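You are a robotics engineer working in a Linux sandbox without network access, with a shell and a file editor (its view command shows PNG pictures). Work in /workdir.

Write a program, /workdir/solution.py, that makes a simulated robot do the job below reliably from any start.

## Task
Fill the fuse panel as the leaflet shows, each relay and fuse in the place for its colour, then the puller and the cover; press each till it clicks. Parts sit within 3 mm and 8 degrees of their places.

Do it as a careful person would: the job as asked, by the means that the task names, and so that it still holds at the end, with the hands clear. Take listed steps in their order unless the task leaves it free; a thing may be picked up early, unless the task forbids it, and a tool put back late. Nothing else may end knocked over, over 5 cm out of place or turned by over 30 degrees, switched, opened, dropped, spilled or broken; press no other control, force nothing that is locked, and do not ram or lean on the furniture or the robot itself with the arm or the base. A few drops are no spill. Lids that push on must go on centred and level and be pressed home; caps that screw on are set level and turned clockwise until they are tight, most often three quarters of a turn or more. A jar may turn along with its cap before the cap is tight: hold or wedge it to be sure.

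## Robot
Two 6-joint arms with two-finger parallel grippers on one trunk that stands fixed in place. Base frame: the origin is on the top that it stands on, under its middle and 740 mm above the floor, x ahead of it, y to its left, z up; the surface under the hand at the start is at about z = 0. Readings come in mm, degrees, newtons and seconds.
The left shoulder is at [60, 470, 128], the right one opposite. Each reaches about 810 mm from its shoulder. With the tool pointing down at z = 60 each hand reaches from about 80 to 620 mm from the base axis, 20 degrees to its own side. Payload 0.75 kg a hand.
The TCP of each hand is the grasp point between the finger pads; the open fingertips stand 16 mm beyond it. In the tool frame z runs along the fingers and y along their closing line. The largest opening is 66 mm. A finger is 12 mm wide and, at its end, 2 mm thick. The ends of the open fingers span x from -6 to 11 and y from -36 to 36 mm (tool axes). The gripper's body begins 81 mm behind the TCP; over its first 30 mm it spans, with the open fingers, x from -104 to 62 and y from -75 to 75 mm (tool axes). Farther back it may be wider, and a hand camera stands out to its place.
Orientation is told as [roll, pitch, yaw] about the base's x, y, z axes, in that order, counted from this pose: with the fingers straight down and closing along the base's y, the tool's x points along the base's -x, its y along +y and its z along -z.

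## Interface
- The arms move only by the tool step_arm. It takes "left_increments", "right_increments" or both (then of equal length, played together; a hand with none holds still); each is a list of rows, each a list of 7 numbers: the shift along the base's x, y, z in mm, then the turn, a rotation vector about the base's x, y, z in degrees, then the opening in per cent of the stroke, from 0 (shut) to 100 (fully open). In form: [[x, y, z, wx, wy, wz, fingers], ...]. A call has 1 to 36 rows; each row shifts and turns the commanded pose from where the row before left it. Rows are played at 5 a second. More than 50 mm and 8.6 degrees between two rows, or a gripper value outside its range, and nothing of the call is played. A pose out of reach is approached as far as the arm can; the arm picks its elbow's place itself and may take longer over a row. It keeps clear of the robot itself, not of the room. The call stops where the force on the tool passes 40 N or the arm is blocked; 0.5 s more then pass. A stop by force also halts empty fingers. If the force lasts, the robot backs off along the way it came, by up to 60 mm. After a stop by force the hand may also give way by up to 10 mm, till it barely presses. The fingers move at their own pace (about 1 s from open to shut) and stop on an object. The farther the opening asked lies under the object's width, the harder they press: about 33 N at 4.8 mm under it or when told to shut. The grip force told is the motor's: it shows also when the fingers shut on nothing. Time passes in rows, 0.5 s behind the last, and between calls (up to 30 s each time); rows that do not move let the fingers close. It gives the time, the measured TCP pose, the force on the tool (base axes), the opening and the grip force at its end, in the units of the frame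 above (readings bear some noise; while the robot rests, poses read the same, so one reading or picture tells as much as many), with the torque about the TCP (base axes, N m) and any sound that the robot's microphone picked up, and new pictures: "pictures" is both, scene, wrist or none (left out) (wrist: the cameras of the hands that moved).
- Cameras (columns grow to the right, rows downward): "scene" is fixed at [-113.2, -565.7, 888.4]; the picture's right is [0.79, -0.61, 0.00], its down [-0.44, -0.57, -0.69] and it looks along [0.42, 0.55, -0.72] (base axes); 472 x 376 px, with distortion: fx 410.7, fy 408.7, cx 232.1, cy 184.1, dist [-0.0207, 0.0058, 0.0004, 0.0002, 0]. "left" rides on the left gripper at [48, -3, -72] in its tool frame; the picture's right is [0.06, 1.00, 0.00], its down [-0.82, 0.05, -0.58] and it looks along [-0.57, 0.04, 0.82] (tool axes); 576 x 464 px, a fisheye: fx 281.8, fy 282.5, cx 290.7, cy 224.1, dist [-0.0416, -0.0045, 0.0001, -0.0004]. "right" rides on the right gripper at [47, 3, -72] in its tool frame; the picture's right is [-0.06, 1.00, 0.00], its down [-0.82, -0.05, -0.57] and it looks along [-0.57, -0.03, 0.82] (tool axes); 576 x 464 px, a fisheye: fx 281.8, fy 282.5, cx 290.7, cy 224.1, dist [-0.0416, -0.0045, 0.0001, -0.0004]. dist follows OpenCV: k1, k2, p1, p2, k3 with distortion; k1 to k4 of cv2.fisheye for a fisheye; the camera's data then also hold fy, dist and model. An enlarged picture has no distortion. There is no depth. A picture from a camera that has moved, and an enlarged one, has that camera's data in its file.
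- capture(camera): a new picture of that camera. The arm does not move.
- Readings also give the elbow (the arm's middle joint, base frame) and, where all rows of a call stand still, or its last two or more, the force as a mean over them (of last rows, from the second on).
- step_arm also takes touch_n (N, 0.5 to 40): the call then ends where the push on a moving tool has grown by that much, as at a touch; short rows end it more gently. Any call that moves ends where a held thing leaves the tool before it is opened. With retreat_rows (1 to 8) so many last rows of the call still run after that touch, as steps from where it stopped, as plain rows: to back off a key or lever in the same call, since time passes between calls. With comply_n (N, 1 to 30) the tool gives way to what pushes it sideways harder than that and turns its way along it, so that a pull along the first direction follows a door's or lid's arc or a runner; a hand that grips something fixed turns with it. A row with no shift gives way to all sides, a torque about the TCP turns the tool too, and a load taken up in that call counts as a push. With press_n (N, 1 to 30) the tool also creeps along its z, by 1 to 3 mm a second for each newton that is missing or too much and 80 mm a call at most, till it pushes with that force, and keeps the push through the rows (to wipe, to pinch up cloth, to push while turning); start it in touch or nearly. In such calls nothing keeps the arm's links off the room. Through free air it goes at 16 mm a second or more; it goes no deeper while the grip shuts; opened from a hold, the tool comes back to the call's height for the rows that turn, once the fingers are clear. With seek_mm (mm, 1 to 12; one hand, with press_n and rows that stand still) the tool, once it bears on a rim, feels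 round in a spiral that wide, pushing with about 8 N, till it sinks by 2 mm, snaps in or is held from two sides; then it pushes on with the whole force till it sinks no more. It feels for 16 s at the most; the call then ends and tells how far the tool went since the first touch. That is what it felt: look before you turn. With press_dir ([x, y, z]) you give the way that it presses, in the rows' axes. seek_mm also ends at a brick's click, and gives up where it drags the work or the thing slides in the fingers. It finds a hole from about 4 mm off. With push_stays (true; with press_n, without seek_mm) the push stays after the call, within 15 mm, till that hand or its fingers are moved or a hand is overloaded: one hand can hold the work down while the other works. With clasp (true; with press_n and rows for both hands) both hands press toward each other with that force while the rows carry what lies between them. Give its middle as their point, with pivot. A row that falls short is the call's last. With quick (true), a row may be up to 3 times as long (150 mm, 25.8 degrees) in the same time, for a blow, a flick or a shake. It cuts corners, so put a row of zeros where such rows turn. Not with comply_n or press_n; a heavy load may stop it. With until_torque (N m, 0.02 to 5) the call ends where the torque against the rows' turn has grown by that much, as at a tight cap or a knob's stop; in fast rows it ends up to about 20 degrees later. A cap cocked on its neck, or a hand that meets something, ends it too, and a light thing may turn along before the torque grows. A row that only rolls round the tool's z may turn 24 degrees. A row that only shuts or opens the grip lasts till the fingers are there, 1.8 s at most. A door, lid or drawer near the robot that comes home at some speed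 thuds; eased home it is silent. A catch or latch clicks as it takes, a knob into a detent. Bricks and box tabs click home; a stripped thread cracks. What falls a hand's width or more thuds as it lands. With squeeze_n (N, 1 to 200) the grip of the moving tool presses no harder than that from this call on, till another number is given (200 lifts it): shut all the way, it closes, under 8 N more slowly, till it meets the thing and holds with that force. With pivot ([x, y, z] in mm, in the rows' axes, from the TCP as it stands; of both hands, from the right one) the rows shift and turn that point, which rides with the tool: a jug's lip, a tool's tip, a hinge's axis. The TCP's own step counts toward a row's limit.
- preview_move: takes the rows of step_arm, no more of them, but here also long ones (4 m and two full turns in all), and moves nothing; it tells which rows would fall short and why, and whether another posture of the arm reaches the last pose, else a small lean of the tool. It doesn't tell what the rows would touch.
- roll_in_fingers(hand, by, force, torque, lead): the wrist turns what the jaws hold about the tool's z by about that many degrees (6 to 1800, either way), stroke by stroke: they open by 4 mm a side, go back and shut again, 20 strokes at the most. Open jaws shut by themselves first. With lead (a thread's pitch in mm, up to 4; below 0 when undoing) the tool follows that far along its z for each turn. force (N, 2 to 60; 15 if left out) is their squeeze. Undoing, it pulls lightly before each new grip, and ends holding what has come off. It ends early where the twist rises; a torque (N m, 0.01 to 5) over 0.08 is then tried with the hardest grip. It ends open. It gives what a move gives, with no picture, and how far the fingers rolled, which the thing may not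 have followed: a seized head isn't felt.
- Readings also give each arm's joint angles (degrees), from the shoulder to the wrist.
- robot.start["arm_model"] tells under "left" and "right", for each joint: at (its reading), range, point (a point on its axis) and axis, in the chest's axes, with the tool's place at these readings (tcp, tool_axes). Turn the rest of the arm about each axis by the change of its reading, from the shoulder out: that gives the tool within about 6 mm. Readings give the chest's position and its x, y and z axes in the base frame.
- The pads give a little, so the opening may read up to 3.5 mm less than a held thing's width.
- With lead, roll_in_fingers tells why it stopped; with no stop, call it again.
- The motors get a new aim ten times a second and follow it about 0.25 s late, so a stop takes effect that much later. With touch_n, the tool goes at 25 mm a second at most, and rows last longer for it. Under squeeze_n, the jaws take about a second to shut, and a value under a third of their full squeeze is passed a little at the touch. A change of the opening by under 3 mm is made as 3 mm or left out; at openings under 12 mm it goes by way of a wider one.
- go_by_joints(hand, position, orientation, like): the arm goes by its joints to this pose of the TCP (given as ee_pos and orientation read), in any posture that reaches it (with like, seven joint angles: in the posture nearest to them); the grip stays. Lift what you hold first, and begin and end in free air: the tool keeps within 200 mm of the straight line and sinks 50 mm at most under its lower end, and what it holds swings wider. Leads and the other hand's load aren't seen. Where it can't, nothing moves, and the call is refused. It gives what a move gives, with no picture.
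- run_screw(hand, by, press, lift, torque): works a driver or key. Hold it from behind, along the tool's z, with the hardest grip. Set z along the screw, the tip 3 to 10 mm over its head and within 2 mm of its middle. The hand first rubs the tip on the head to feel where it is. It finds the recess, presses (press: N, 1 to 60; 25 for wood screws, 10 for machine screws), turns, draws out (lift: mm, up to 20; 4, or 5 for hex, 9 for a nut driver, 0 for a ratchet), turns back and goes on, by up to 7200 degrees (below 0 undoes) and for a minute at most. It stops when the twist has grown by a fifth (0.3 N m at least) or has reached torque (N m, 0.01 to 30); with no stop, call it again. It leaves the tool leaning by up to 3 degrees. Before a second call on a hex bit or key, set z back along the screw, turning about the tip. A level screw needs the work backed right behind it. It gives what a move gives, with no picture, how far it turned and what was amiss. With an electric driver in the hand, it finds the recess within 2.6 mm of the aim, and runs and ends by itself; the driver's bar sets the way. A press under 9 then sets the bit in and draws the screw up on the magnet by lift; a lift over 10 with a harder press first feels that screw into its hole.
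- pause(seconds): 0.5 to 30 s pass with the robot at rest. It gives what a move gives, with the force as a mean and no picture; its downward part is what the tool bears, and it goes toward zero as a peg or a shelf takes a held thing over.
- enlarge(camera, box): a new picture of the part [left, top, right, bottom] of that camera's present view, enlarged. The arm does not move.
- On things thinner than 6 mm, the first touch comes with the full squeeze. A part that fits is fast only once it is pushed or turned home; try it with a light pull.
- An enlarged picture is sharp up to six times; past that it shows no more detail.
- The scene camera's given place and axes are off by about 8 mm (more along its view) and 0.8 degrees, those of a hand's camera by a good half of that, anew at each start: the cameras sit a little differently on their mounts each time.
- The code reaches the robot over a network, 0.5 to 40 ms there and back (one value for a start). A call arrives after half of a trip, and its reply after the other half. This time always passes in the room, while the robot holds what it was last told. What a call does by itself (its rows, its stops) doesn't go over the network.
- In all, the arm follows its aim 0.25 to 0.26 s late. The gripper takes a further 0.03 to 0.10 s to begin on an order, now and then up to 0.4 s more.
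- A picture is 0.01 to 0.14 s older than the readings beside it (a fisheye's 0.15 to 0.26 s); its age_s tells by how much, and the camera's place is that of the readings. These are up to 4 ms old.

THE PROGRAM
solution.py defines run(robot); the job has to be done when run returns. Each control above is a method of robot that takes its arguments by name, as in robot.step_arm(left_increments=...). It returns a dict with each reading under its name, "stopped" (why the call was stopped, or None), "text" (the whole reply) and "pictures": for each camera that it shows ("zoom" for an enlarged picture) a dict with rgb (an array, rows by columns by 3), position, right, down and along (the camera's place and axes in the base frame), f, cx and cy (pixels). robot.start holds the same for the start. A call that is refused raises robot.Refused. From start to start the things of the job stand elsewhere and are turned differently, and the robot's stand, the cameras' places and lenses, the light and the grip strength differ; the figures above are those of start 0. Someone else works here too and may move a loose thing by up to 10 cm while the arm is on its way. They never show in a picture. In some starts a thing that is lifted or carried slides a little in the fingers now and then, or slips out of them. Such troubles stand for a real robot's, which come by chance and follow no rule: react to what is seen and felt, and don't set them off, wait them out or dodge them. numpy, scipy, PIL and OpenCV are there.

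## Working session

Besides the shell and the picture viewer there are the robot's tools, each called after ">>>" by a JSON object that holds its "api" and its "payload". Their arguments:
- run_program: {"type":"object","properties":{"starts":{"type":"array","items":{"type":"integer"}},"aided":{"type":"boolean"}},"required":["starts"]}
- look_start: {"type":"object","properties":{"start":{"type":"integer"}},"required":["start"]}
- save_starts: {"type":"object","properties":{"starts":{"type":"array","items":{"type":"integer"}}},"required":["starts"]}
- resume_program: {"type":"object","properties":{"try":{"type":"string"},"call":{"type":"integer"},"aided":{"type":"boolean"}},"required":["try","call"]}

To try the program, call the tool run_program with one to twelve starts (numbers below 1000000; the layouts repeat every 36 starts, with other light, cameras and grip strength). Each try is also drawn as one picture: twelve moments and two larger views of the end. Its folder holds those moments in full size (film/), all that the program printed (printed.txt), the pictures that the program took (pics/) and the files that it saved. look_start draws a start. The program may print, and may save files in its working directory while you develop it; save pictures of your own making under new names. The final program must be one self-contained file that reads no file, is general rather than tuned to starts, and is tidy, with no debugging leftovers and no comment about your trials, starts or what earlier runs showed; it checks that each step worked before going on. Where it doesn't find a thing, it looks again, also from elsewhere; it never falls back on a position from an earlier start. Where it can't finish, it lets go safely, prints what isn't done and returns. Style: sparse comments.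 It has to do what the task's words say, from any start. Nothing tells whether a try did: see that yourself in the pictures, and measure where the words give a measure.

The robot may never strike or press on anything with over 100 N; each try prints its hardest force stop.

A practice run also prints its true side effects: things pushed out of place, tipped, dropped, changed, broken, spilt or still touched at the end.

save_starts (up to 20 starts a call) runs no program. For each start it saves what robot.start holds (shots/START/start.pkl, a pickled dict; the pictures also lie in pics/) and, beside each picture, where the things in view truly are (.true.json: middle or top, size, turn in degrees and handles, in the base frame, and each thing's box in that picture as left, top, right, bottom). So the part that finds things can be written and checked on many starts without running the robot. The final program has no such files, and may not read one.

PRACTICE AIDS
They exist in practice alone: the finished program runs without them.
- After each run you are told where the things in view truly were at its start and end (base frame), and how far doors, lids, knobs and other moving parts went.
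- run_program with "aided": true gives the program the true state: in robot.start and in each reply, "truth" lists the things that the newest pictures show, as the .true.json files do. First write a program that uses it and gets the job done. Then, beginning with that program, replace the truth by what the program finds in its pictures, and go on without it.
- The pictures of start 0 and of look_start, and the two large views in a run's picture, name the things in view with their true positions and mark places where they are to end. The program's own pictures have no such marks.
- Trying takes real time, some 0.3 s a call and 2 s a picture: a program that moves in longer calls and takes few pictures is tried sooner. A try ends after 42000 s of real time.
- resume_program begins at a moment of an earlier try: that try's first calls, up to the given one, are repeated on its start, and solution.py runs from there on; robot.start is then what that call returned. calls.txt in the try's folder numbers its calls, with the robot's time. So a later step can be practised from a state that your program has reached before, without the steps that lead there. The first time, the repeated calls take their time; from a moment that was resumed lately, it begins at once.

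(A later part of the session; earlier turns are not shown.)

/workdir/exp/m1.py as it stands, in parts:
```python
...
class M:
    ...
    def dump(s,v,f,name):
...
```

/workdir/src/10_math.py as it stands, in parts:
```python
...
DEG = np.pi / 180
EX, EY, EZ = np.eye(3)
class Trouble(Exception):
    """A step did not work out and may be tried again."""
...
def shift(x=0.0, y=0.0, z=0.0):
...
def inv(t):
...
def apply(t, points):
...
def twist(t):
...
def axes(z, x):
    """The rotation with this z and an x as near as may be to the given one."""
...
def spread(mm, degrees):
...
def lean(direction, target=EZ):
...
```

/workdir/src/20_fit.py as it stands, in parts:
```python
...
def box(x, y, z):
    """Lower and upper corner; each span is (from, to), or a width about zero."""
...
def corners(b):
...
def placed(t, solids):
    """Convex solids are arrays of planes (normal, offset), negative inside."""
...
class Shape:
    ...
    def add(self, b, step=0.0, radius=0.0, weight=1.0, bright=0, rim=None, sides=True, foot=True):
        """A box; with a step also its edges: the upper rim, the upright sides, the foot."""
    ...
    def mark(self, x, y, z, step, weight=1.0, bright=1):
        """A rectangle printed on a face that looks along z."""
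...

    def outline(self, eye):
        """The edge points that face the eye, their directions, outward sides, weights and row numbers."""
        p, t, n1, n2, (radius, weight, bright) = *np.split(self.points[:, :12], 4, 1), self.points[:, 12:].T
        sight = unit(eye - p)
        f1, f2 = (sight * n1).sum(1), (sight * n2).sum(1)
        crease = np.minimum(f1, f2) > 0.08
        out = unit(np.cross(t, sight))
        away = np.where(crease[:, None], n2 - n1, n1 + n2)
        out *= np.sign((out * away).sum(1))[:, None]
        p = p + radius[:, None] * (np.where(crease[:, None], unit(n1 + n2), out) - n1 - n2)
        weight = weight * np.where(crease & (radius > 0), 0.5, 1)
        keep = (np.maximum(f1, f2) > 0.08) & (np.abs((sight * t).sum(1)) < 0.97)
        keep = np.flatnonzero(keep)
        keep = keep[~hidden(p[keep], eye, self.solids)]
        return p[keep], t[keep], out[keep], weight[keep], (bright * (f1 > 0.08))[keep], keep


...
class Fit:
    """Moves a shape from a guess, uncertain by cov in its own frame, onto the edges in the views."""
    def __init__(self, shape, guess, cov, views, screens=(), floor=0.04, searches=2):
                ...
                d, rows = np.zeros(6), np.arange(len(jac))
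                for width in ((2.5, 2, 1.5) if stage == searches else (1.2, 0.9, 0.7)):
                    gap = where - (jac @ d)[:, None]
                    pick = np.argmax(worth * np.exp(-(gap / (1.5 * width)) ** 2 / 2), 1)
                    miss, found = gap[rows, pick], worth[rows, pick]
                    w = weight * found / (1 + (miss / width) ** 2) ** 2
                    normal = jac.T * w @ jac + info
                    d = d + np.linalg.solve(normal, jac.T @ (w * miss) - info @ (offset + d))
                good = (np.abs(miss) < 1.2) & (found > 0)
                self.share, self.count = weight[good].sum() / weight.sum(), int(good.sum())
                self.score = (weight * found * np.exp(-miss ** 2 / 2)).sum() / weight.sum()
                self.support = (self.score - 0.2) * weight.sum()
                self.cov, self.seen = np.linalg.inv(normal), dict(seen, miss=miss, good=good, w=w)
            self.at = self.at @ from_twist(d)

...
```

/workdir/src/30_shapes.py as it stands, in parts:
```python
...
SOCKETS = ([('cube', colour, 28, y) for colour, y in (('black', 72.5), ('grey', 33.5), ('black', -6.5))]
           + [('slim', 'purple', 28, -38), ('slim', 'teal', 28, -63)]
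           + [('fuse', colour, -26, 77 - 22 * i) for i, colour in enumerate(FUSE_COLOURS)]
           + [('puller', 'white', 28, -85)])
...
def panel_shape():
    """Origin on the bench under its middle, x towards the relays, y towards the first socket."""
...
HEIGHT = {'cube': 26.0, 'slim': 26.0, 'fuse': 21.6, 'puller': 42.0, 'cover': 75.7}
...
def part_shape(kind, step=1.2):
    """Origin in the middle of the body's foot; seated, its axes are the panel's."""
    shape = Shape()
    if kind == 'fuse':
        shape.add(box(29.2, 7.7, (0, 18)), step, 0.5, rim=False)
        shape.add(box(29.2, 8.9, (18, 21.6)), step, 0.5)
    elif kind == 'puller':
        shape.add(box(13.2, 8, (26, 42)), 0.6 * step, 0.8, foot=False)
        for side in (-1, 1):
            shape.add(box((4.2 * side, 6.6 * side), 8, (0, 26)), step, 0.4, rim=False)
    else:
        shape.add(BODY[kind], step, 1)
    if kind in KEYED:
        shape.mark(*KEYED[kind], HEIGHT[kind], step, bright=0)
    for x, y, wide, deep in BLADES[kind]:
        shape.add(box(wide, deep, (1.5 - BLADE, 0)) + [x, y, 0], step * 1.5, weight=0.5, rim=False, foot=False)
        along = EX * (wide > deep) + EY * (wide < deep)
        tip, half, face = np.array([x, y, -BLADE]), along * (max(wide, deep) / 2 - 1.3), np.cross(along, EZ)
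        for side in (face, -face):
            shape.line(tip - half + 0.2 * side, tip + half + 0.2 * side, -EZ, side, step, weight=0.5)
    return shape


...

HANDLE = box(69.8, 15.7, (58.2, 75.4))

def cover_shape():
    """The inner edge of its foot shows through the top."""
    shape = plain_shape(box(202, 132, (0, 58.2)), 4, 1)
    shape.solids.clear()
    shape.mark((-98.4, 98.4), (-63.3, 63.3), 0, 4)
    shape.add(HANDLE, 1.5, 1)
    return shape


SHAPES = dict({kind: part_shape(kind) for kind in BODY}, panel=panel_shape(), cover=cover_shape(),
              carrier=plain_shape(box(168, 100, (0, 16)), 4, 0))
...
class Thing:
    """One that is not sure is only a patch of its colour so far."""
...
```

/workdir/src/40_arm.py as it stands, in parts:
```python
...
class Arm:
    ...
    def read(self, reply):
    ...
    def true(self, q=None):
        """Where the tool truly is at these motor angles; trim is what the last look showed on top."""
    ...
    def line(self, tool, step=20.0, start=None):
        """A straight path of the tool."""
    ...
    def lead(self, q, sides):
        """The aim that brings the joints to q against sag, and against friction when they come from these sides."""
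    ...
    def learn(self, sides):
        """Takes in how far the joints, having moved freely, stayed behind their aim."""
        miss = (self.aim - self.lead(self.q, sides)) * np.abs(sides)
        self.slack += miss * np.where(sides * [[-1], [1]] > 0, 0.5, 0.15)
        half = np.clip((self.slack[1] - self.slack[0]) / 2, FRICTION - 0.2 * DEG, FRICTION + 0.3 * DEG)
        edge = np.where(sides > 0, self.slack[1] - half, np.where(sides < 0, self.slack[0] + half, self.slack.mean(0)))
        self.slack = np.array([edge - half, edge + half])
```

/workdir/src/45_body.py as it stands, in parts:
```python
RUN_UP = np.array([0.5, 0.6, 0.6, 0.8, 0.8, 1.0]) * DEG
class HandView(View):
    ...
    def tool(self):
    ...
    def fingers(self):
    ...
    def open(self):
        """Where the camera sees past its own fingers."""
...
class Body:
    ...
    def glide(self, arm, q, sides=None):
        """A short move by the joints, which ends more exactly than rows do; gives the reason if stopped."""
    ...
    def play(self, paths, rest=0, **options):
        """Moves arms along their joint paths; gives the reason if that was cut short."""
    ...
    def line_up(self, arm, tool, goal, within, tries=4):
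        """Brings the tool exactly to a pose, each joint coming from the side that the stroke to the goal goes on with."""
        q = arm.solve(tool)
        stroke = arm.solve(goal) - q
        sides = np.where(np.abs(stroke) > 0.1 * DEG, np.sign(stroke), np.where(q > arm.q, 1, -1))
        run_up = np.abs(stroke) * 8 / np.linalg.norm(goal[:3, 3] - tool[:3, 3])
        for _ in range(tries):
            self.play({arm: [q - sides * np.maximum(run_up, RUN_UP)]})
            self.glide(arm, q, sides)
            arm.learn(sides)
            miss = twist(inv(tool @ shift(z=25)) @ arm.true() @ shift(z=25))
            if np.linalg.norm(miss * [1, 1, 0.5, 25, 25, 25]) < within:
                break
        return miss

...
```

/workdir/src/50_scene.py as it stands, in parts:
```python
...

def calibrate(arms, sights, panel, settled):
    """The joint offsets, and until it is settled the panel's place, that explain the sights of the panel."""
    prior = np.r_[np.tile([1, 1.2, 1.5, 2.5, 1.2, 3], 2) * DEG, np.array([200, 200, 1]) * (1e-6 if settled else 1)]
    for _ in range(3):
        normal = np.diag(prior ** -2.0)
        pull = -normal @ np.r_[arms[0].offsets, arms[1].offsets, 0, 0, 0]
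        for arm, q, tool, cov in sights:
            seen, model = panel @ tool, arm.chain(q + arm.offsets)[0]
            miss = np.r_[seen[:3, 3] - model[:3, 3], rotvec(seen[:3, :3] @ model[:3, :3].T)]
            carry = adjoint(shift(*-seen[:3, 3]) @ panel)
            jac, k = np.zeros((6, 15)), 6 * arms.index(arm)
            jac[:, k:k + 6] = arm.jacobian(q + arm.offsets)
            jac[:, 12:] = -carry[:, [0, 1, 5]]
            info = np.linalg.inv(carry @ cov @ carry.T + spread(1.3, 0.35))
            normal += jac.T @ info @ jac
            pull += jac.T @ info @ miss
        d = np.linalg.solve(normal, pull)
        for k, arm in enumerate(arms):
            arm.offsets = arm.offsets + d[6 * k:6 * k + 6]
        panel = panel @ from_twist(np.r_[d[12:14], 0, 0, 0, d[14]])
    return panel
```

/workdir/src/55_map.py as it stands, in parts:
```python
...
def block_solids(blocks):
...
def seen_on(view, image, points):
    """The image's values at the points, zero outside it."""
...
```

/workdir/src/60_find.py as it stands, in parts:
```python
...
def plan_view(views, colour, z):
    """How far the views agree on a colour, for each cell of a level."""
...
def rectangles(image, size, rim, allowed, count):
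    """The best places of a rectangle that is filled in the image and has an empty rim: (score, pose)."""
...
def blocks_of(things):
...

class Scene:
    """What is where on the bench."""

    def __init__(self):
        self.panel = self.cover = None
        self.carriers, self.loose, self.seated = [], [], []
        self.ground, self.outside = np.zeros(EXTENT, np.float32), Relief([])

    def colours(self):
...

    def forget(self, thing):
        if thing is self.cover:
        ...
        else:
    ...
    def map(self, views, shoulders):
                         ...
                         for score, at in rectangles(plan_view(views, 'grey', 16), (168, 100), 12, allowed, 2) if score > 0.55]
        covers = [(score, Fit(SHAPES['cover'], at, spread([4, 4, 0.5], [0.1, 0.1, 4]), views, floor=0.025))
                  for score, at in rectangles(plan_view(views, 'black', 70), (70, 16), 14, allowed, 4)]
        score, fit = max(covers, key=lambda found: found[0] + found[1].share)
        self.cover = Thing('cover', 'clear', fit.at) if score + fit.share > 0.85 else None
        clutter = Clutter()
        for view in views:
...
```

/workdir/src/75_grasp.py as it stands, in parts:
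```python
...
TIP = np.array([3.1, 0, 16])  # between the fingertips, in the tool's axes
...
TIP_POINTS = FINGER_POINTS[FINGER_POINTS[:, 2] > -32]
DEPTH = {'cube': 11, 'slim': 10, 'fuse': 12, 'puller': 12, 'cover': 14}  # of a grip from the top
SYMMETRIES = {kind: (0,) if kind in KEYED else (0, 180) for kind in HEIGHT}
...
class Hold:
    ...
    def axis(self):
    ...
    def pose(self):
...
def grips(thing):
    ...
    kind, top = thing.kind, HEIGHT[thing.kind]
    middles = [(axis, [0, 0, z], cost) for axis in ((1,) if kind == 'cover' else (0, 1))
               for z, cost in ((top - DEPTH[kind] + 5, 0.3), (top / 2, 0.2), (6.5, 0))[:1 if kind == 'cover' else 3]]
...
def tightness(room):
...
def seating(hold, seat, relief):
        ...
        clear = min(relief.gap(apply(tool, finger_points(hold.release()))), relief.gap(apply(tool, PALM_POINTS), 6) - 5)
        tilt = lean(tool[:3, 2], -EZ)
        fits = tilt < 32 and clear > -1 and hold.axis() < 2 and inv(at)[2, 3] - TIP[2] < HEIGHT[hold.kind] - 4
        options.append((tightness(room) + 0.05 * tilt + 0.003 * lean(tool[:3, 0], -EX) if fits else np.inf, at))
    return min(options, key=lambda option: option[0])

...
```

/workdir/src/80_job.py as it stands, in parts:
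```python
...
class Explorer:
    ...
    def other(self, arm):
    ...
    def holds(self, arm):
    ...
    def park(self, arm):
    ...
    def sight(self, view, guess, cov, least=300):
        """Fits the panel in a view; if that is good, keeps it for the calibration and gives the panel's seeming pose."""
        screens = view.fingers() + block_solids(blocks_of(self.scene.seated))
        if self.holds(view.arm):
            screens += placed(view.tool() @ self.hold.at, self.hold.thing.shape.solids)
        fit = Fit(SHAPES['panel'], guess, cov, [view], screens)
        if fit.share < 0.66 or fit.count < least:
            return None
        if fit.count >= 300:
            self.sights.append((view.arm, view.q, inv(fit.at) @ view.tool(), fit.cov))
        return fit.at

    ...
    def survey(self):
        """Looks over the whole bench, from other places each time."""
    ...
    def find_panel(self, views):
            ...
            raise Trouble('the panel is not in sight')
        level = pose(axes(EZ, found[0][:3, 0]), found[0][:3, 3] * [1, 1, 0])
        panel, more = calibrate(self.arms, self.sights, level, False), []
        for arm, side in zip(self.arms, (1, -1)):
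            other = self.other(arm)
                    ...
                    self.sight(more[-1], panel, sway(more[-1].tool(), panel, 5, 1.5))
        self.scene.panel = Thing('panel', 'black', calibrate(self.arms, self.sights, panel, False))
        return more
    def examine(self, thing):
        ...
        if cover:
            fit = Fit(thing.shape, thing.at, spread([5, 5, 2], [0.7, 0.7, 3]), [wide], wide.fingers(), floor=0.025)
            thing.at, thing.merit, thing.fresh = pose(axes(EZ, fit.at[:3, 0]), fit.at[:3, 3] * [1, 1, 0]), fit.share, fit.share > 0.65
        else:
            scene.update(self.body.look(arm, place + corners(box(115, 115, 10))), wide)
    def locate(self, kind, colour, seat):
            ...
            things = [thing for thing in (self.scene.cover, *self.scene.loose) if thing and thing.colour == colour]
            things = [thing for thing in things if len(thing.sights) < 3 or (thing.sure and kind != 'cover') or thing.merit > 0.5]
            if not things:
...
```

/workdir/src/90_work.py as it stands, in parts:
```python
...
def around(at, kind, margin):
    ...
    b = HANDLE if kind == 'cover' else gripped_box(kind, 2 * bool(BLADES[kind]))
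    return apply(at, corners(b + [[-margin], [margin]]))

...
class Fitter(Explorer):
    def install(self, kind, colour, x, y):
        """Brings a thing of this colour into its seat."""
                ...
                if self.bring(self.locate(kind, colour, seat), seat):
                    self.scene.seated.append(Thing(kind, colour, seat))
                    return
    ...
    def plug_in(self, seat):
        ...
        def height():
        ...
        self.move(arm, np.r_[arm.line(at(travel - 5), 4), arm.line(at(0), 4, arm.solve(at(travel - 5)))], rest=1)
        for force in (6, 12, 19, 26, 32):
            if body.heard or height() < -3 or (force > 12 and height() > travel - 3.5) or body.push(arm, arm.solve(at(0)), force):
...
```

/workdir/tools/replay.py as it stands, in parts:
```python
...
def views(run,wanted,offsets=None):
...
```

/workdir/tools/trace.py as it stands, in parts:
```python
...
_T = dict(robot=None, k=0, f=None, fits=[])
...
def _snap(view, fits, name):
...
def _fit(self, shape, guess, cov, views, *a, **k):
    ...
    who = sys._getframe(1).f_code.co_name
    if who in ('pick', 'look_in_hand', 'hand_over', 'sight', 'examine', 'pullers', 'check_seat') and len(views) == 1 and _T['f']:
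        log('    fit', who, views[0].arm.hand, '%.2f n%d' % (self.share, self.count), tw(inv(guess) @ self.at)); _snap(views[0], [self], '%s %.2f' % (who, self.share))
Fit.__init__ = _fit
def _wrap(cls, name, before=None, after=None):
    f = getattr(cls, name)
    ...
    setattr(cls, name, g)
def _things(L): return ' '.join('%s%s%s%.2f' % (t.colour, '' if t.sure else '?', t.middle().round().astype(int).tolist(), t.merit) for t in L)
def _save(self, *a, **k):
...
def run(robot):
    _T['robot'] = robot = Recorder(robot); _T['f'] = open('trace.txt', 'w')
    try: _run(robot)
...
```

View /workdir/v/a.jpg

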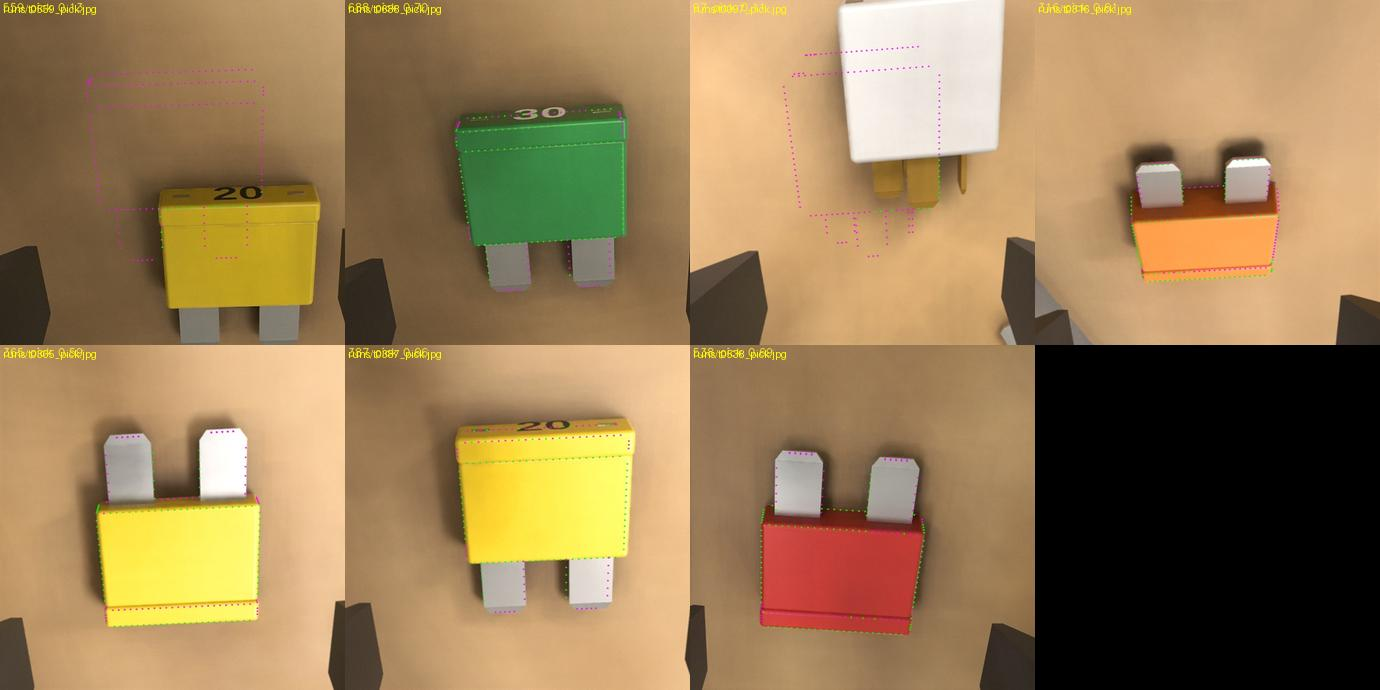

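```bash
cd /workdir && python3 - <<'E'
import re
def sub(f,a,b,n=1):
    s=open(f).read(); assert s.count(a)>=1,(f,a); open(f,'w').write(s.replace(a,b) if n==0 else s.replace(a,b,n))
# fit tolerance
sub('src/20_fit.py',"good = (np.abs(miss) < 1.2) & (found > 0)","good = (np.abs(miss) < max(1.2, 0.22 * np.median(np.linalg.norm(jac[:, :3], axis=1)))) & (found > 0)")
sub('src/20_fit.py',"    def outline(self, eye):",'''    def join(self, other, offset, weight):
        """Takes in another shape, with fewer of its edge points and none at or under its foot."""
        points = other.points[other.points[:, 2] > 1][::3].copy()
        points[:, :3] += offset
        points[:, 13] *= weight
        self.points, self.solids = np.r_[self.points, points], self.solids + placed(shift(*offset), other.solids)

    def outline(self, eye):''')
# shapes
sub('src/30_shapes.py',"""        shape.add(box(13.2, 8, (26, 42)), 0.6 * step, 0.8, foot=False)
        for side in (-1, 1):
            shape.add(box((4.2 * side, 6.6 * side), 8, (0, 26)), step, 0.4, rim=False)
""","""        shape.add(box(13.2, 8, (24, 42)), 1, 1, foot=False)
        for side in (-1, 1):
            shape.add(box((3.5 * side, 6.6 * side), 7.8, (0, 24)), step, 0.6, rim=False, foot=False)
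            shape.line([-3.5, 4 * side, 24], [3.5, 4 * side, 24], -EZ, side * EY, 0.6, weight=1.5)
            shape.line([6.6 * side, -3.9, 0], [6.6 * side, 3.9, 0], -EZ, side * EX, 0.6, 0.6, 2)
            for face in (-1, 1):
                shape.line([3.7 * side, 3.9 * face, 0], [6.4 * side, 3.9 * face, 0], -EZ, face * EY, 0.3, 0.6, 2)
""")
sub('src/30_shapes.py',"HANDLE = box(69.8, 15.7, (58.2, 75.4))","HANDLE = box(15.7, 69.8, (58.2, 75.4))")
sub('src/30_shapes.py',"box(202, 132, (0, 58.2))","box(132, 202, (0, 58.2))")
sub('src/30_shapes.py',"shape.mark((-98.4, 98.4), (-63.3, 63.3), 0, 4)","shape.mark((-63.3, 63.3), (-98.4, 98.4), 0, 4)")
sub('src/75_grasp.py',"((1,) if kind == 'cover' else (0, 1))","((0,) if kind == 'cover' else (0, 1))")
sub('src/75_grasp.py',"'puller': 12, 'cover': 14}","'puller': 18, 'cover': 14}")
sub('src/75_grasp.py',"""        tilt = lean(tool[:3, 2], -EZ)
        fits = tilt < 32 and clear > -1 and hold.axis() < 2 and inv(at)[2, 3] - TIP[2] < HEIGHT[hold.kind] - 4
        options.append((tightness(room) + 0.05 * tilt + 0.003 * lean(tool[:3, 0], -EX) if fits else np.inf, at))
""","""        tilt, depth = lean(tool[:3, 2], -EZ), HEIGHT[hold.kind] - apply(inv(at), TIP)[2]
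        cost = tightness(room) + 0.05 * tilt + 0.003 * lean(tool[:3, 0], -EX) + 0.15 * max(abs(depth - DEPTH[hold.kind]) - 3, 0)
        options.append((cost if tilt < 32 and clear > -1 and hold.axis() < 2 and depth > 4 else np.inf, at))
""")
# learning stays bounded, a blocked line-up is trouble
sub('src/40_arm.py',"""        miss = (self.aim - self.lead(self.q, sides)) * np.abs(sides)
""","""        miss = np.clip(self.aim - self.lead(self.q, sides), -DEG, DEG) * np.abs(sides)
""")
sub('src/40_arm.py',"""        self.slack = np.array([edge - half, edge + half])""","""        edge = np.clip(edge, -1.5 * DEG, 1.5 * DEG)
        self.slack = np.array([edge - half, edge + half])""")
sub('src/45_body.py',"""            self.play({arm: [q - sides * np.maximum(run_up, RUN_UP)]})
            self.glide(arm, q, sides)
            arm.learn(sides)
            miss = twist(inv(tool @ shift(z=25)) @ arm.true() @ shift(z=25))
""","""            stopped = self.play({arm: [q - sides * np.maximum(run_up, RUN_UP)]}) or self.glide(arm, q, sides)
            miss = twist(inv(tool @ shift(z=25)) @ arm.true() @ shift(z=25))
            if stopped or np.linalg.norm(miss[:3]) > 8:
                raise Trouble(f'something is in the way of the {arm.hand} hand')
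            arm.learn(sides)
""")
# cover finder, panel face
sub('src/60_find.py',"""        covers = [(score, Fit(SHAPES['cover'], at, spread([4, 4, 0.5], [0.1, 0.1, 4]), views, floor=0.025))
                  for score, at in rectangles(plan_view(views, 'black', 70), (70, 16), 14, allowed, 4)]
        score, fit = max(covers, key=lambda found: found[0] + found[1].share)
        self.cover = Thing('cover', 'clear', fit.at) if score + fit.share > 0.85 else None
""","""        self.cover = find_cover(views, allowed)
""")
sub('src/60_find.py',"""class Scene:""","""def flat(at):
    return pose(axes(EZ, at[:3, 0]), at[:3, 3] * [1, 1, 0])


def fit_cover(at, view):
    return Fit(SHAPES['cover'], at, spread([5, 5, 2], [0.7, 0.7, 4]), [view], view.fingers(), floor=0.025)


def find_cover(views, allowed):
    \"\"\"Tries the cover's shape wherever the views agree on a dark bar at its handle's height.\"\"\"
    best, least = None, 0.68
    for _, at in rectangles(plan_view(views, 'black', 70) ** 3, (16, 70), 10, allowed, 12):
        showing = [view for view in views if seen_on(view, view.open, apply(at, corners(HANDLE))).all()]
        fits = [fit_cover(at, view) for view in sorted(showing, key=lambda view: np.linalg.norm((view.at - at)[:3, 3]))[:2]]
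        if fits and np.mean([fit.share for fit in fits]) > least:
            best, least = max(fits, key=lambda fit: fit.share), np.mean([fit.share for fit in fits])
    return best and Thing('cover', 'clear', flat(best.at))


class Scene:""")
sub('src/60_find.py',"""        self.panel = self.cover = None
""","""        self.panel, self.cover, self.face = None, None, panel_shape()
""")
sub('src/60_find.py',"""    def forget(self, thing):""","""    def seat(self, thing):
        self.seated.append(thing)
        self.face.join(thing.shape, apply(inv(self.panel.at), thing.at[:3, 3]), 0.3 if thing.colour == 'black' else 0.7)

    def forget(self, thing):""")
sub('src/80_job.py',"""        screens = view.fingers() + block_solids(blocks_of(self.scene.seated))
        if self.holds(view.arm):
            screens += placed(view.tool() @ self.hold.at, self.hold.thing.shape.solids)
        fit = Fit(SHAPES['panel'], guess, cov, [view], screens)
        if fit.share < 0.66 or fit.count < least:
            return None
        if fit.count >= 300:
            self.sights.append((view.arm, view.q, inv(fit.at) @ view.tool(), fit.cov))
""","""        screens, veiled = view.fingers(), self.holds(view.arm) and self.hold.kind == 'cover'
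        if self.holds(view.arm):
            screens += placed(view.tool() @ self.hold.at, self.hold.thing.shape.solids)
        fit = Fit(self.scene.face, guess, cov, [view], screens)
        if fit.share < (0.5 if veiled else 0.64) or fit.count < least:
            return None
        if self.scene.panel is None:
            self.sights.append((view.arm, view.q, inv(fit.at) @ view.tool(), fit.cov))
""")
sub('src/80_job.py',"""        level = pose(axes(EZ, found[0][:3, 0]), found[0][:3, 3] * [1, 1, 0])
        panel, more = calibrate(self.arms, self.sights, level, False), []
""","""        panel, more = calibrate(self.arms, self.sights, flat(found[0])), []
""")
sub('src/80_job.py',"calibrate(self.arms, self.sights, panel, False)","calibrate(self.arms, self.sights, panel)")
sub('src/50_scene.py',"""def calibrate(arms, sights, panel, settled):
    \"\"\"The joint offsets, and until it is settled the panel's place, that explain the sights of the panel.\"\"\"
    prior = np.r_[np.tile([1, 1.2, 1.5, 2.5, 1.2, 3], 2) * DEG, np.array([200, 200, 1]) * (1e-6 if settled else 1)]""",
"""def calibrate(arms, sights, panel):
    \"\"\"Sets the joint offsets that explain the sights of the panel, and gives its pose.\"\"\"
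    prior = np.r_[np.tile([1, 1.2, 1.5, 2.5, 1.2, 3], 2) * DEG, 200, 200, 1]""")
sub('src/80_job.py',"""            fit = Fit(thing.shape, thing.at, spread([5, 5, 2], [0.7, 0.7, 3]), [wide], wide.fingers(), floor=0.025)
            thing.at, thing.merit, thing.fresh = pose(axes(EZ, fit.at[:3, 0]), fit.at[:3, 3] * [1, 1, 0]), fit.share, fit.share > 0.65
""","""            fit = fit_cover(thing.at, wide)
            scene.cover = Thing('cover', 'clear', flat(fit.at)) if fit.share > 0.68 else find_cover([wide], True)
            if scene.cover:
                scene.cover.merit, scene.cover.fresh = fit.share, fit.share > 0.68
                scene.cover.sights, scene.cover.shunned = thing.sights, thing.shunned
""")
sub('src/80_job.py',"things = [thing for thing in things if len(thing.sights) < 3 or (thing.sure and kind != 'cover') or thing.merit > 0.5]",
    "things = [thing for thing in things if len(thing.sights) < 3 or (thing.sure and kind != 'cover') or thing.merit > 0.5]")
sub('src/90_work.py',"self.scene.seated.append(Thing(kind, colour, seat))","self.scene.seat(Thing(kind, colour, seat))")
sub('src/90_work.py',"for force in (6, 12, 19, 26, 32):","for force in (6, 12, 19, 26, 32, 38):")
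sub('src/90_work.py',"return apply(at, corners(b + [[-margin], [margin]]))","return apply(at, corners(b + np.array([[-margin], [margin]]) * (1 + (kind == 'puller'))))")
E
cat > tools/last.py <<'E'

# ---- dev: only the puller and the cover
def _run(robot):
    fitter = Fitter(robot); fitter.survey()
    fitter.scene.colours = lambda: {'white'}
    for item in [SOCKETS[-1], ('cover', 'clear', 0, 0)]: fitter.install(*item)
    for arm in fitter.arms: fitter.park(arm)
E
python3 - <<'E'
s=open('/workdir/tools/trace.py').read()
s=s.replace("""    if who in ('pick',""","""    if who in ('fit_cover', 'pick',""")
s=s.replace("""_snap(views[0], [self], '%s %.2f' % (who, self.share))
""","""_snap(views[0], [self], '%s %.2f' % (who, self.share))
        _pickle.dump(dict(n=_T['robot'].n, who=who, kind=next((k for k, v in SHAPES.items() if v is shape), 'panel'), guess=guess, cov=cov, at=self.at, share=self.share, cam=views[0].at, screens=a[0] if a else ()), _T['g']); _T['g'].flush()
""")
s=s.replace("_T['f'] = open('trace.txt', 'w')","_T['f'] = open('trace.txt', 'w'); _T['g'] = open('fits.pks', 'wb')")
s=s.replace("""and len(views) == 1 and _T['f']:""","""and len(views) == 1 and _T['f'] and sys._getframe(2).f_code.co_name != '<listcomp>':""")
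# limit runaway development runs
s=s.replace("def _things(L)","""_rec = Fitter.recover
def _recover(self):
    _T['k'] += 1
    if _T['k'] > _T.get('limit', 40): raise SystemError('too many troubles')
    _rec(self)
Fitter.recover = _recover
def _things(L)""")
open('/workdir/tools/trace.py','w').write(s)
E
echo "_T['limit'] = 5" >> tools/last.py; tools/build.sh tools/rec.py tools/trace.py tools/last.py
```

```text
2197 solution.py
```

>>> {"api": "run_program", "payload": {"starts": [0,11,13]}}

```text
start 0: the program ran to its end; ended at 162 s after 111 calls; force stops 0; side effects: none; picture: runs/021_start0/film.png
truly, at the start (base frame, mm): cube relay middle [358.0, -73.0, 14.0], turned -9.0 degrees; cube relay middle [184.0, 73.0, 14.0], turned -81.0 degrees; cube relay middle [375.0, -182.0, 14.0], turned 4.0 degrees; slim relay middle [447.0, -7.0, 8.0], turned -70.0 degrees; slim relay middle [444.0, 69.0, 8.0], turned -119.0 degrees; maxi fuse middle [194.0, 184.0, 4.0], turned 137.0 degrees; maxi fuse middle [208.0, 126.0, 4.0], turned -42.0 degrees; maxi fuse middle [458.0, 130.0, 4.0], turned 3.0 degrees; maxi fuse middle [220.0, 449.0, 4.0], turned -51.0 degrees; maxi fuse middle [232.0, 249.0, 4.0], turned -95.0 degrees; maxi fuse middle [489.0, 226.0, 4.0], turned 23.0 degrees; maxi fuse middle [131.0, 237.0, 4.0], turned -169.0 degrees; maxi fuse middle [459.0, 345.0, 4.0], turned -113.0 degrees; fuse puller middle [266.0, -118.0, 25.0], turned -93.0 degrees; panel cover middle [361.0, 532.0, 38.0], turned 74.0 degrees; spare fuse middle [325.0, 318.0, 21.0], turned -90.0 degrees
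truly, at the end (base frame, mm): cube relay middle [358.0, -73.0, 14.0], turned -9.0 degrees; cube relay middle [184.0, 73.0, 14.0], turned -81.0 degrees; cube relay middle [375.0, -182.0, 14.0], turned 4.0 degrees; slim relay middle [447.0, -7.0, 8.0], turned -70.0 degrees; slim relay middle [444.0, 69.0, 8.0], turned -119.0 degrees; maxi fuse middle [194.0, 184.0, 4.0], turned 137.0 degrees; maxi fuse middle [208.0, 126.0, 4.0], turned -42.0 degrees; maxi fuse middle [458.0, 130.0, 4.0], turned 3.0 degrees; maxi fuse middle [220.0, 449.0, 4.0], turned -51.0 degrees; maxi fuse middle [232.0, 249.0, 4.0], turned -95.0 degrees; maxi fuse middle [489.0, 226.0, 4.0], turned 23.0 degrees; maxi fuse middle [131.0, 237.0, 4.0], turned -169.0 degrees; maxi fuse middle [459.0, 345.0, 4.0], turned -113.0 degrees; fuse puller middle [343.0, 50.0, 53.0], turned 90.0 degrees; panel cover middle [315.0, 135.0, 62.0], turned 90.0 degrees; filter element middle [255.0, -320.0, 31.0], turned -90.0 degrees

start 11: the program crashed; ended at 402 s after 238 calls; force stops 0; side effects: fuse puller is still touched; picture: runs/021_start11/film.png
truly, at the start (base frame, mm): cube relay middle [392.0, -224.0, 14.0], turned 59.0 degrees; cube relay middle [479.0, 39.0, 14.0], turned 70.0 degrees; cube relay middle [355.0, -305.0, 14.0], turned 65.0 degrees; slim relay middle [471.0, -199.0, 8.0], turned 89.0 degrees; slim relay middle [189.0, 120.0, 8.0], turned -173.0 degrees; maxi fuse middle [195.0, 209.0, 4.0], turned -98.0 degrees; maxi fuse middle [101.0, 270.0, 4.0], turned -107.0 degrees; maxi fuse middle [343.0, 183.0, 10.0], turned -109.0 degrees; maxi fuse middle [460.0, 105.0, 4.0], turned -143.0 degrees; maxi fuse middle [427.0, 32.0, 4.0], turned 88.0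 degrees; maxi fuse middle [189.0, -39.0, 4.0], turned -105.0 degrees; maxi fuse middle [170.0, 47.0, 4.0], turned 178.0 degrees; maxi fuse middle [340.0, 161.0, 10.0], turned 89.0 degrees; fuse puller middle [326.0, -192.0, 25.0], turned -86.0 degrees; panel cover middle [366.0, 430.0, 38.0], turned -158.0 degrees; spare fuse middle [325.0, 218.0, 21.0], turned -90.0 degrees
truly, at the end (base frame, mm): cube relay middle [392.0, -224.0, 14.0], turned 59.0 degrees; cube relay middle [479.0, 39.0, 14.0], turned 70.0 degrees; cube relay middle [352.0, -309.0, 14.0], turned 70.0 degrees; slim relay middle [471.0, -199.0, 8.0], turned 89.0 degrees; slim relay middle [189.0, 120.0, 8.0], turned -173.0 degrees; maxi fuse middle [195.0, 209.0, 4.0], turned -98.0 degrees; maxi fuse middle [101.0, 270.0, 4.0], turned -107.0 degrees; maxi fuse middle [343.0, 183.0, 10.0], turned -109.0 degrees; maxi fuse middle [460.0, 105.0, 4.0], turned -143.0 degrees; maxi fuse middle [427.0, 32.0, 4.0], turned 88.0 degrees; maxi fuse middle [189.0, -40.0, 4.0], turned -105.0 degrees; maxi fuse middle [170.0, 47.0, 4.0], turned 178.0 degrees; maxi fuse middle [340.0, 161.0, 10.0], turned 89.0 degrees; fuse puller middle [188.0, -2.0, 48.0], turned -38.0 degrees; panel cover middle [366.0, 430.0, 38.0], turned -158.0 degrees; filter element middle [255.0, -420.0, 31.0], turned -90.0 degrees
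white puller: it sits badly in the fingers
white puller: it sits badly in the fingers
white puller: it does not lie as expected
white puller: it does not lie as expected
white puller: the fingers missed it
white puller: it sits badly in the fingers
Traceback (most recent call last):
  File "solution.py", line 1845, in install
    if self.bring(self.locate(kind, colour, seat), seat):
       ~~~~~~~~~~^^^^^^^^^^^^^^^^^^^^^^^^^^^^^^^^^^^^^^^
  File "solution.py", line 2143, in g
    try: r = f(self, *a, **k)
             ~^^^^^^^^^^^^^^^
  File "solution.py", line 1875, in bring
    raise Trouble('it sits badly in the fingers')
<run_path>.Trouble: it sits badly in the fingers

During handling of the above exception, another exception occurred:

Traceback (most recent call last):
  File "solution.py", line 2188, in run
    try: _run(robot)
         ~~~~^^^^^^^
  File "solution.py", line 2195, in _run
    for item in [SOCKETS[-1], ('cover', 'clear', 0, 0)]: fitter.install(*item)
                                                         ~~~~~~~~~~~~~~^^^^^^^
  File "solution.py", line 2143, in g
    try: r = f(self, *a, **k)
             ~^^^^^^^^^^^^^^^
  File "solution.py", line 1850, in install
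    self.recover()
    ~~~~~~~~~~~~^^
  File "solution.py", line 2143, in g
    try: r = f(self, *a, **k)
             ~^^^^^^^^^^^^^^^
  File "solution.py", line 2153, in _recover
    if _T['k'] > _T.get('limit', 40): raise SystemError('too many troubles')
                                      ^^^^^^^^^^^^^^^^^^^^^^^^^^^^^^^^^^^^^^
SystemError: too many troubles

start 13: the program crashed; ended at 465 s after 331 calls; force stops 0; side effects: none; picture: runs/021_start13/film.png
truly, at the start (base frame, mm): cube relay middle [246.0, -239.0, 14.0], turned -108.0 degrees; cube relay middle [322.0, -350.0, 14.0], turned -103.0 degrees; cube relay middle [149.0, -139.0, 14.0], turned 132.0 degrees; slim relay middle [456.0, -21.0, 8.0], turned 99.0 degrees; slim relay middle [113.0, -203.0, 8.0], turned -170.0 degrees; maxi fuse middle [390.0, 119.0, 6.0], turned 43.0 degrees; maxi fuse middle [200.0, 54.0, 4.0], turned 132.0 degrees; maxi fuse middle [174.0, 137.0, 4.0], turned -110.0 degrees; maxi fuse middle [454.0, 176.0, 4.0], turned -82.0 degrees; maxi fuse middle [280.0, 286.0, 4.0], turned -111.0 degrees; maxi fuse middle [210.0, -57.0, 4.0], turned 47.0 degrees; maxi fuse middle [174.0, 325.0, 4.0], turned 156.0 degrees; maxi fuse middle [457.0, 111.0, 4.0], turned 96.0 degrees; fuse puller middle [431.0, -225.0, 25.0], turned -84.0 degrees; panel cover middle [417.0, 414.0, 38.0], turned -176.0 degrees; spare fuse middle [325.0, 168.0, 21.0], turned -90.0 degrees
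truly, at the end (base frame, mm): cube relay middle [246.0, -239.0, 14.0], turned -108.0 degrees; cube relay middle [322.0, -350.0, 14.0], turned -103.0 degrees; cube relay middle [149.0, -139.0, 14.0], turned 132.0 degrees; slim relay middle [456.0, -21.0, 8.0], turned 99.0 degrees; slim relay middle [113.0, -203.0, 8.0], turned -170.0 degrees; maxi fuse middle [390.0, 119.0, 6.0], turned 43.0 degrees; maxi fuse middle [200.0, 54.0, 4.0], turned 132.0 degrees; maxi fuse middle [174.0, 137.0, 4.0], turned -110.0 degrees; maxi fuse middle [454.0, 176.0, 4.0], turned -82.0 degrees; maxi fuse middle [280.0, 286.0, 4.0], turned -111.0 degrees; maxi fuse middle [210.0, -57.0, 4.0], turned 47.0 degrees; maxi fuse middle [457.0, 111.0, 4.0], turned 96.0 degrees; fuse puller middle [347.0, -103.0, 52.0], turned 90.0 degrees; panel cover middle [417.0, 414.0, 38.0], turned -176.0 degrees; relay carrier middle [374.0, -204.0, 8.0], turned -84.0 degrees; fuse carrier middle [325.0, 200.0, 8.0], turned -90.0 degrees
white puller: it sits badly in the fingers
white puller: it sits badly in the fingers
white puller: it does not lie as expected
white puller: it did not click
white puller: there is no way to take it
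white puller: there is no way to take it
Traceback (most recent call last):
  File "solution.py", line 1845, in install
    if self.bring(self.locate(kind, colour, seat), seat):
       ~~~~~~~~~~^^^^^^^^^^^^^^^^^^^^^^^^^^^^^^^^^^^^^^^
  File "solution.py", line 2143, in g
    try: r = f(self, *a, **k)
             ~^^^^^^^^^^^^^^^
  File "solution.py", line 1857, in bring
    thing, seat, plan = self.make_room(thing)
                        ~~~~~~~~~~~~~~^^^^^^^
  File "solution.py", line 1901, in make_room
    raise Trouble('there is no way to take it')
<run_path>.Trouble: there is no way to take it

During handling of the above exception, another exception occurred:

Traceback (most recent call last):
  File "solution.py", line 2188, in run
    try: _run(robot)
         ~~~~^^^^^^^
  File "solution.py", line 2195, in _run
    for item in [SOCKETS[-1], ('cover', 'clear', 0, 0)]: fitter.install(*item)
                                                         ~~~~~~~~~~~~~~^^^^^^^
  File "solution.py", line 2143, in g
    try: r = f(self, *a, **k)
             ~^^^^^^^^^^^^^^^
  File "solution.py", line 1850, in install
    self.recover()
    ~~~~~~~~~~~~^^
  File "solution.py", line 2143, in g
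    try: r = f(self, *a, **k)
             ~^^^^^^^^^^^^^^^
  File "solution.py", line 2153, in _recover
    if _T['k'] > _T.get('limit', 40): raise SystemError('too many troubles')
                                      ^^^^^^^^^^^^^^^^^^^^^^^^^^^^^^^^^^^^^^
SystemError: too many troubles
```

```bash
cd /workdir && sed -n '/INSTALL 0/,$p' runs/021_start0/trace.txt | cut -c1-130; echo; sed -n '/INSTALL 0/,$p' runs/021_start13/trace.txt | cut -c1-130 | head -48
```

```text
[34] INSTALL 0 ('puller', 'white', 28, -85) t=60 real=59 wait=49
[34]   examine white?[266, -117, 26]0.64
[36]     fit sight right 0.92 n311 [-1.   1.6  0.7  0.1  0.   0.3]
[37]     fit pullers right 1.00 n42 [-0.3  0.2 -0.2 -0.   0.1 -1. ]
[37]     seen white?[266, -117, 26]1.00
[37]   examine white?[159, -55, 24]0.50
[39]     fit sight right 0.79 n63 [-2.   1.3  1.2  0.1 -0.   0.2]
[40]     fit pullers right 0.31 n13 [ 4.8 -1.4 -0.1  0.1  0.3 -0.5]
[40]     seen white?[266, -117, 26]1.00
[40]   examine white?[263, 383, 24]0.45
[43]     fit sight left 0.87 n325 [-0.2 -0.  -2.4  0.2 -0.3 -0.1]
[44]     fit pullers left 0.39 n15 [-2.8  3.5  0.  -0.2 -0.2  0.1]
[44]     seen white?[266, -117, 26]1.00
[44]   examine white?[266, -117, 26]1.00
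[47]     fit sight right 0.93 n449 [-0.6  3.3  2.8  0.3  0.2  0.2]
[48]     fit pullers right 0.98 n109 [-0.3 -0.4  0.2 -1.  -0.3  0.3]
[48]     seen white[266, -117, 26]0.98
[48]   pick white[266, -117, 26]0.98 right axis 0 open+10 tilt 10 skew 0
[50]     fit pick right 1.00 n54 [-0.1 -0.5 -1.8 -0.1  0.  -0.3]
[52]     line_up [-0.   0.8  0.2]
[54]     grip right 0.0 12.0 33.2 [0.4 2.7 5.6]
[56]     fit look_in_hand right 0.85 n126 [ 0.3  1.2 -3.3 -2.  -0.9 -0.4]
[56]   plug in right axis 0 depth 22.7 yaw 89
[59]     fit look_in_hand right 0.84 n125 [-0.1  0.3  0.9 -0.2  0.1  0.1]
[60]     fit sight right 0.93 n298 [-0.2  0.6 -0.9 -0.2 -0.2  0.2]
[68]     line_up [-0.2  0.5  1.5]
[70]     fit sight right 0.93 n269 [ 0.2 -0.2  0.3  0.   0.  -0. ]
[72]     push 6 [-0.5 -0.6  2.3 -0.2 -0.2  0.2] [-3.  -3.1  0.6] [] 
[73]     push 12 [-0.3 -0.6 -2.3 -0.2 -0.3  0.1] [5.  9.6 7.7] [] 
[74]     push 19 [-0.3 -0.7 -2.5 -0.4 -0.3  0.1] [-1.8 -1.7  9.1] [] 
[75]     push 26 [-0.5 -0.7 -3.6 -0.6 -0.5  0.3] [ 1.9  5.8 15.5] ['snap'] 
[76]     push 0 [-0.2 -1.  -3.6 -0.6 -0.5  0.3] [5.1 8.4 0. ] ['snap'] 
[78]   plugged True
[78] INSTALL 1 ('cover', 'clear', 0, 0) t=115 real=119 wait=107
[78]   examine clear[358, 536, 29]0.00
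[81]     fit sight left 0.91 n69 [-0.1  1.9 -3.4  0.4 -0.   0. ]
[81]     fit fit_cover left 0.94 n443 [ 1.4  2.1 -0.9 -0.5 -0.2 -0.5]
[81]   pick clear[356, 534, 29]0.94 left axis 0 open+10 tilt 0 skew 0
[83]     fit pick left 0.93 n171 [-0.3  1.7 -0.  -0.1  0.2 -0.1]
[87]     line_up [0.5 0.1 0.5]
[89]     grip left 0.0 15.6 33.1 [-1.1  1.2  2.9]
[91]     fit look_in_hand left 0.94 n228 [-0.3 -0.   0.3  0.2  0.3 -0.2]
[91]   plug in left axis 0 depth 14.3 yaw 89
[93]     fit look_in_hand left 0.85 n207 [-0.1 -0.1 -0.3  0.4  0.2  0. ]
[94]     fit sight left 0.85 n377 [-0.6 -1.2  0.1 -0.1  0.1 -0.1]
[100]     line_up [ 0.2 -0.1 -0.4]
[102]     fit sight left 0.80 n336 [ 0.   0.  -0.2 -0.1  0.1  0. ]
[104]     push 6 [-0.  -0.6  1.1  0.  -0.  -0.1] [ 2.7 -4.3  8.1] [] 
[105]     push 12 [-0.2 -0.7  1.  -0.1 -0.  -0.1] [ 2.8 -4.2 12.9] [] 
[106]     push 19 [-0.6 -0.6  0.9 -0.1  0.1 -0.1] [-0.2  1.2 14.8] [] 
[107]     push 26 [-0.5 -0.7 -0.2 -0.2  0.2  0.1] [ 3.2 -1.9 21. ] ['snap'] 
[108]     push 0 [-0.3 -0.4 -0.1 -0.1  0.2  0. ] [ 1.1 -2.7  0.2] ['snap'] 
[110]   plugged True
[111] END real=163

[34] INSTALL 0 ('puller', 'white', 28, -85) t=57 real=59 wait=49
[34]   examine white?[428, -227, 26]0.74
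[36]     fit sight right 0.95 n32 [-0.5 -0.4 -0.6 -0.1  0.   0. ]
[37]     fit pullers right 1.00 n42 [-1.2 -0.6 -0.1  0.  -0.  -0.2]
[37]     seen white?[427, -228, 26]1.00
[37]   examine white?[268, 227, 24]0.42
[40]     fit sight left 0.88 n347 [ 0.1  0.5 -1.   0.2 -0.5  0.1]
[41]     fit pullers left 0.36 n15 [ 2.8 -0.2 -0.   0.   0.2  1.4]
[41]     seen white?[427, -228, 26]1.00
[41]   examine white?[379, 165, 24]0.39
[43]     fit sight left 0.98 n157 [ 0.1 -0.1 -0.7  0.5  0.   0.2]
[44]     fit pullers left 0.34 n13 [-0.  -2.9  0.   0.2 -0.  -0.8]
[44]     seen white?[427, -228, 26]1.00
[44]   examine white?[314, -180, 25]0.37
[47]     fit sight right 0.96 n507 [-0.9 -0.6 -0.9  0.1 -0.3  0.1]
[48]     fit pullers right 0.40 n17 [ 4.4  7.3 -0.  -0.4  0.3  0.3]
[48]     seen white?[427, -228, 26]1.00
[48]   examine white?[427, -228, 26]1.00
[50]     fit sight right 1.00 n22 [-3.4 -1.4 -2.1 -0.3  0.2  0.4]
[51]     fit pullers right 0.89 n99 [-2.8 -0.4  0.3 -1.4 -0.3 -1. ]
[51]     seen white[424, -228, 26]0.89
[51]   pick white[424, -228, 26]0.89 right axis 1 open+10 tilt 1 skew 0
[53]     fit pick right 0.91 n107 [ 0.8  0.8  4.2  1.4 -0.2  2.4]
[55]     line_up [-0.5 -0.4  0.1]
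[57]     grip right 0.0 6.8 32.6 [3.4 2.3 4.5]
[59]     fit look_in_hand right 0.88 n96 [ 2.   0.4 -2.4  0.7 -0.1  0.2]
[59] TROUBLE it sits badly in the fingers
[59]   recover
[60]   set down [ 427.1 -227.6   49.2]
[66]   examine white[426, -227, 28]0.90
[68]     fit sight right 0.85 n32 [-0.4 -0.1 -0.4 -0.   0.  -0. ]
[69]     fit pullers right 0.00 n0 [0. 0. 0. 0. 0. 0.]
[69]     seen 
[86]     fit fit_cover left 0.87 n418 [-4.2  1.5 -3.5 -0.5  0.3 -2.5]
[86]     fit fit_cover left 0.85 n469 [-1.1  0.3 -2.2 -0.5 -0.  -2.6]
[86]     fit fit_cover right 0.56 n334 [-4.8  4.9  1.   0.4 -1.1  2.7]
[86]     fit fit_cover right 0.30 n166 [-4.1  5.6 -0.2  0.2 -0.5 -2. ]
[86]     fit fit_cover right 0.38 n199 [-6.6  0.3 -1.2  0.1 -0.1 -2.2]
[86]     fit fit_cover right 0.61 n285 [ 2.3 -5.4 -3.5  0.3  0.1 -3.4]
[86]     fit fit_cover right 0.68 n413 [ 6.8 -7.7 -0.3 -0.6  1.  -4.3]
[86]     fit fit_cover right 0.40 n236 [-6.3  1.1  0.5 -0.1 -0.3 -0.5]
[86]     fit fit_cover right 0.34 n153 [ 0.9  4.2 -0.8 -0.2 -0.  -2.1]
[86]     fit fit_cover right 0.47 n210 [-10.2   4.   -0.6  -0.    0.2  -0.3]
[86]     fit fit_cover right 0.45 n258 [ 1.5 -4.9  1.2  0.2 -0.  -6.6]
[86]     fit fit_cover left 0.35 n188 [-1.7  4.   0.7 -0.2 -0.1 -1.2]
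[86]     fit fit_cover left 0.34 n136 [ 0.7  4.2 -0.3 -0.1  0.1 -2.2]
[86]     fit fit_cover right 0.33 n171 [-6.2 -7.7  0.4 -0.1  0.5  3.2]
[88] survey 10 [312.7 -16.8  -0.   -0.   -0.   -0.4] [array([ 0.9, -0.6,  0.7, -3. , -0.4,  0.7]), array([-0.8, -0.9,  1.1,  1.4, 
```

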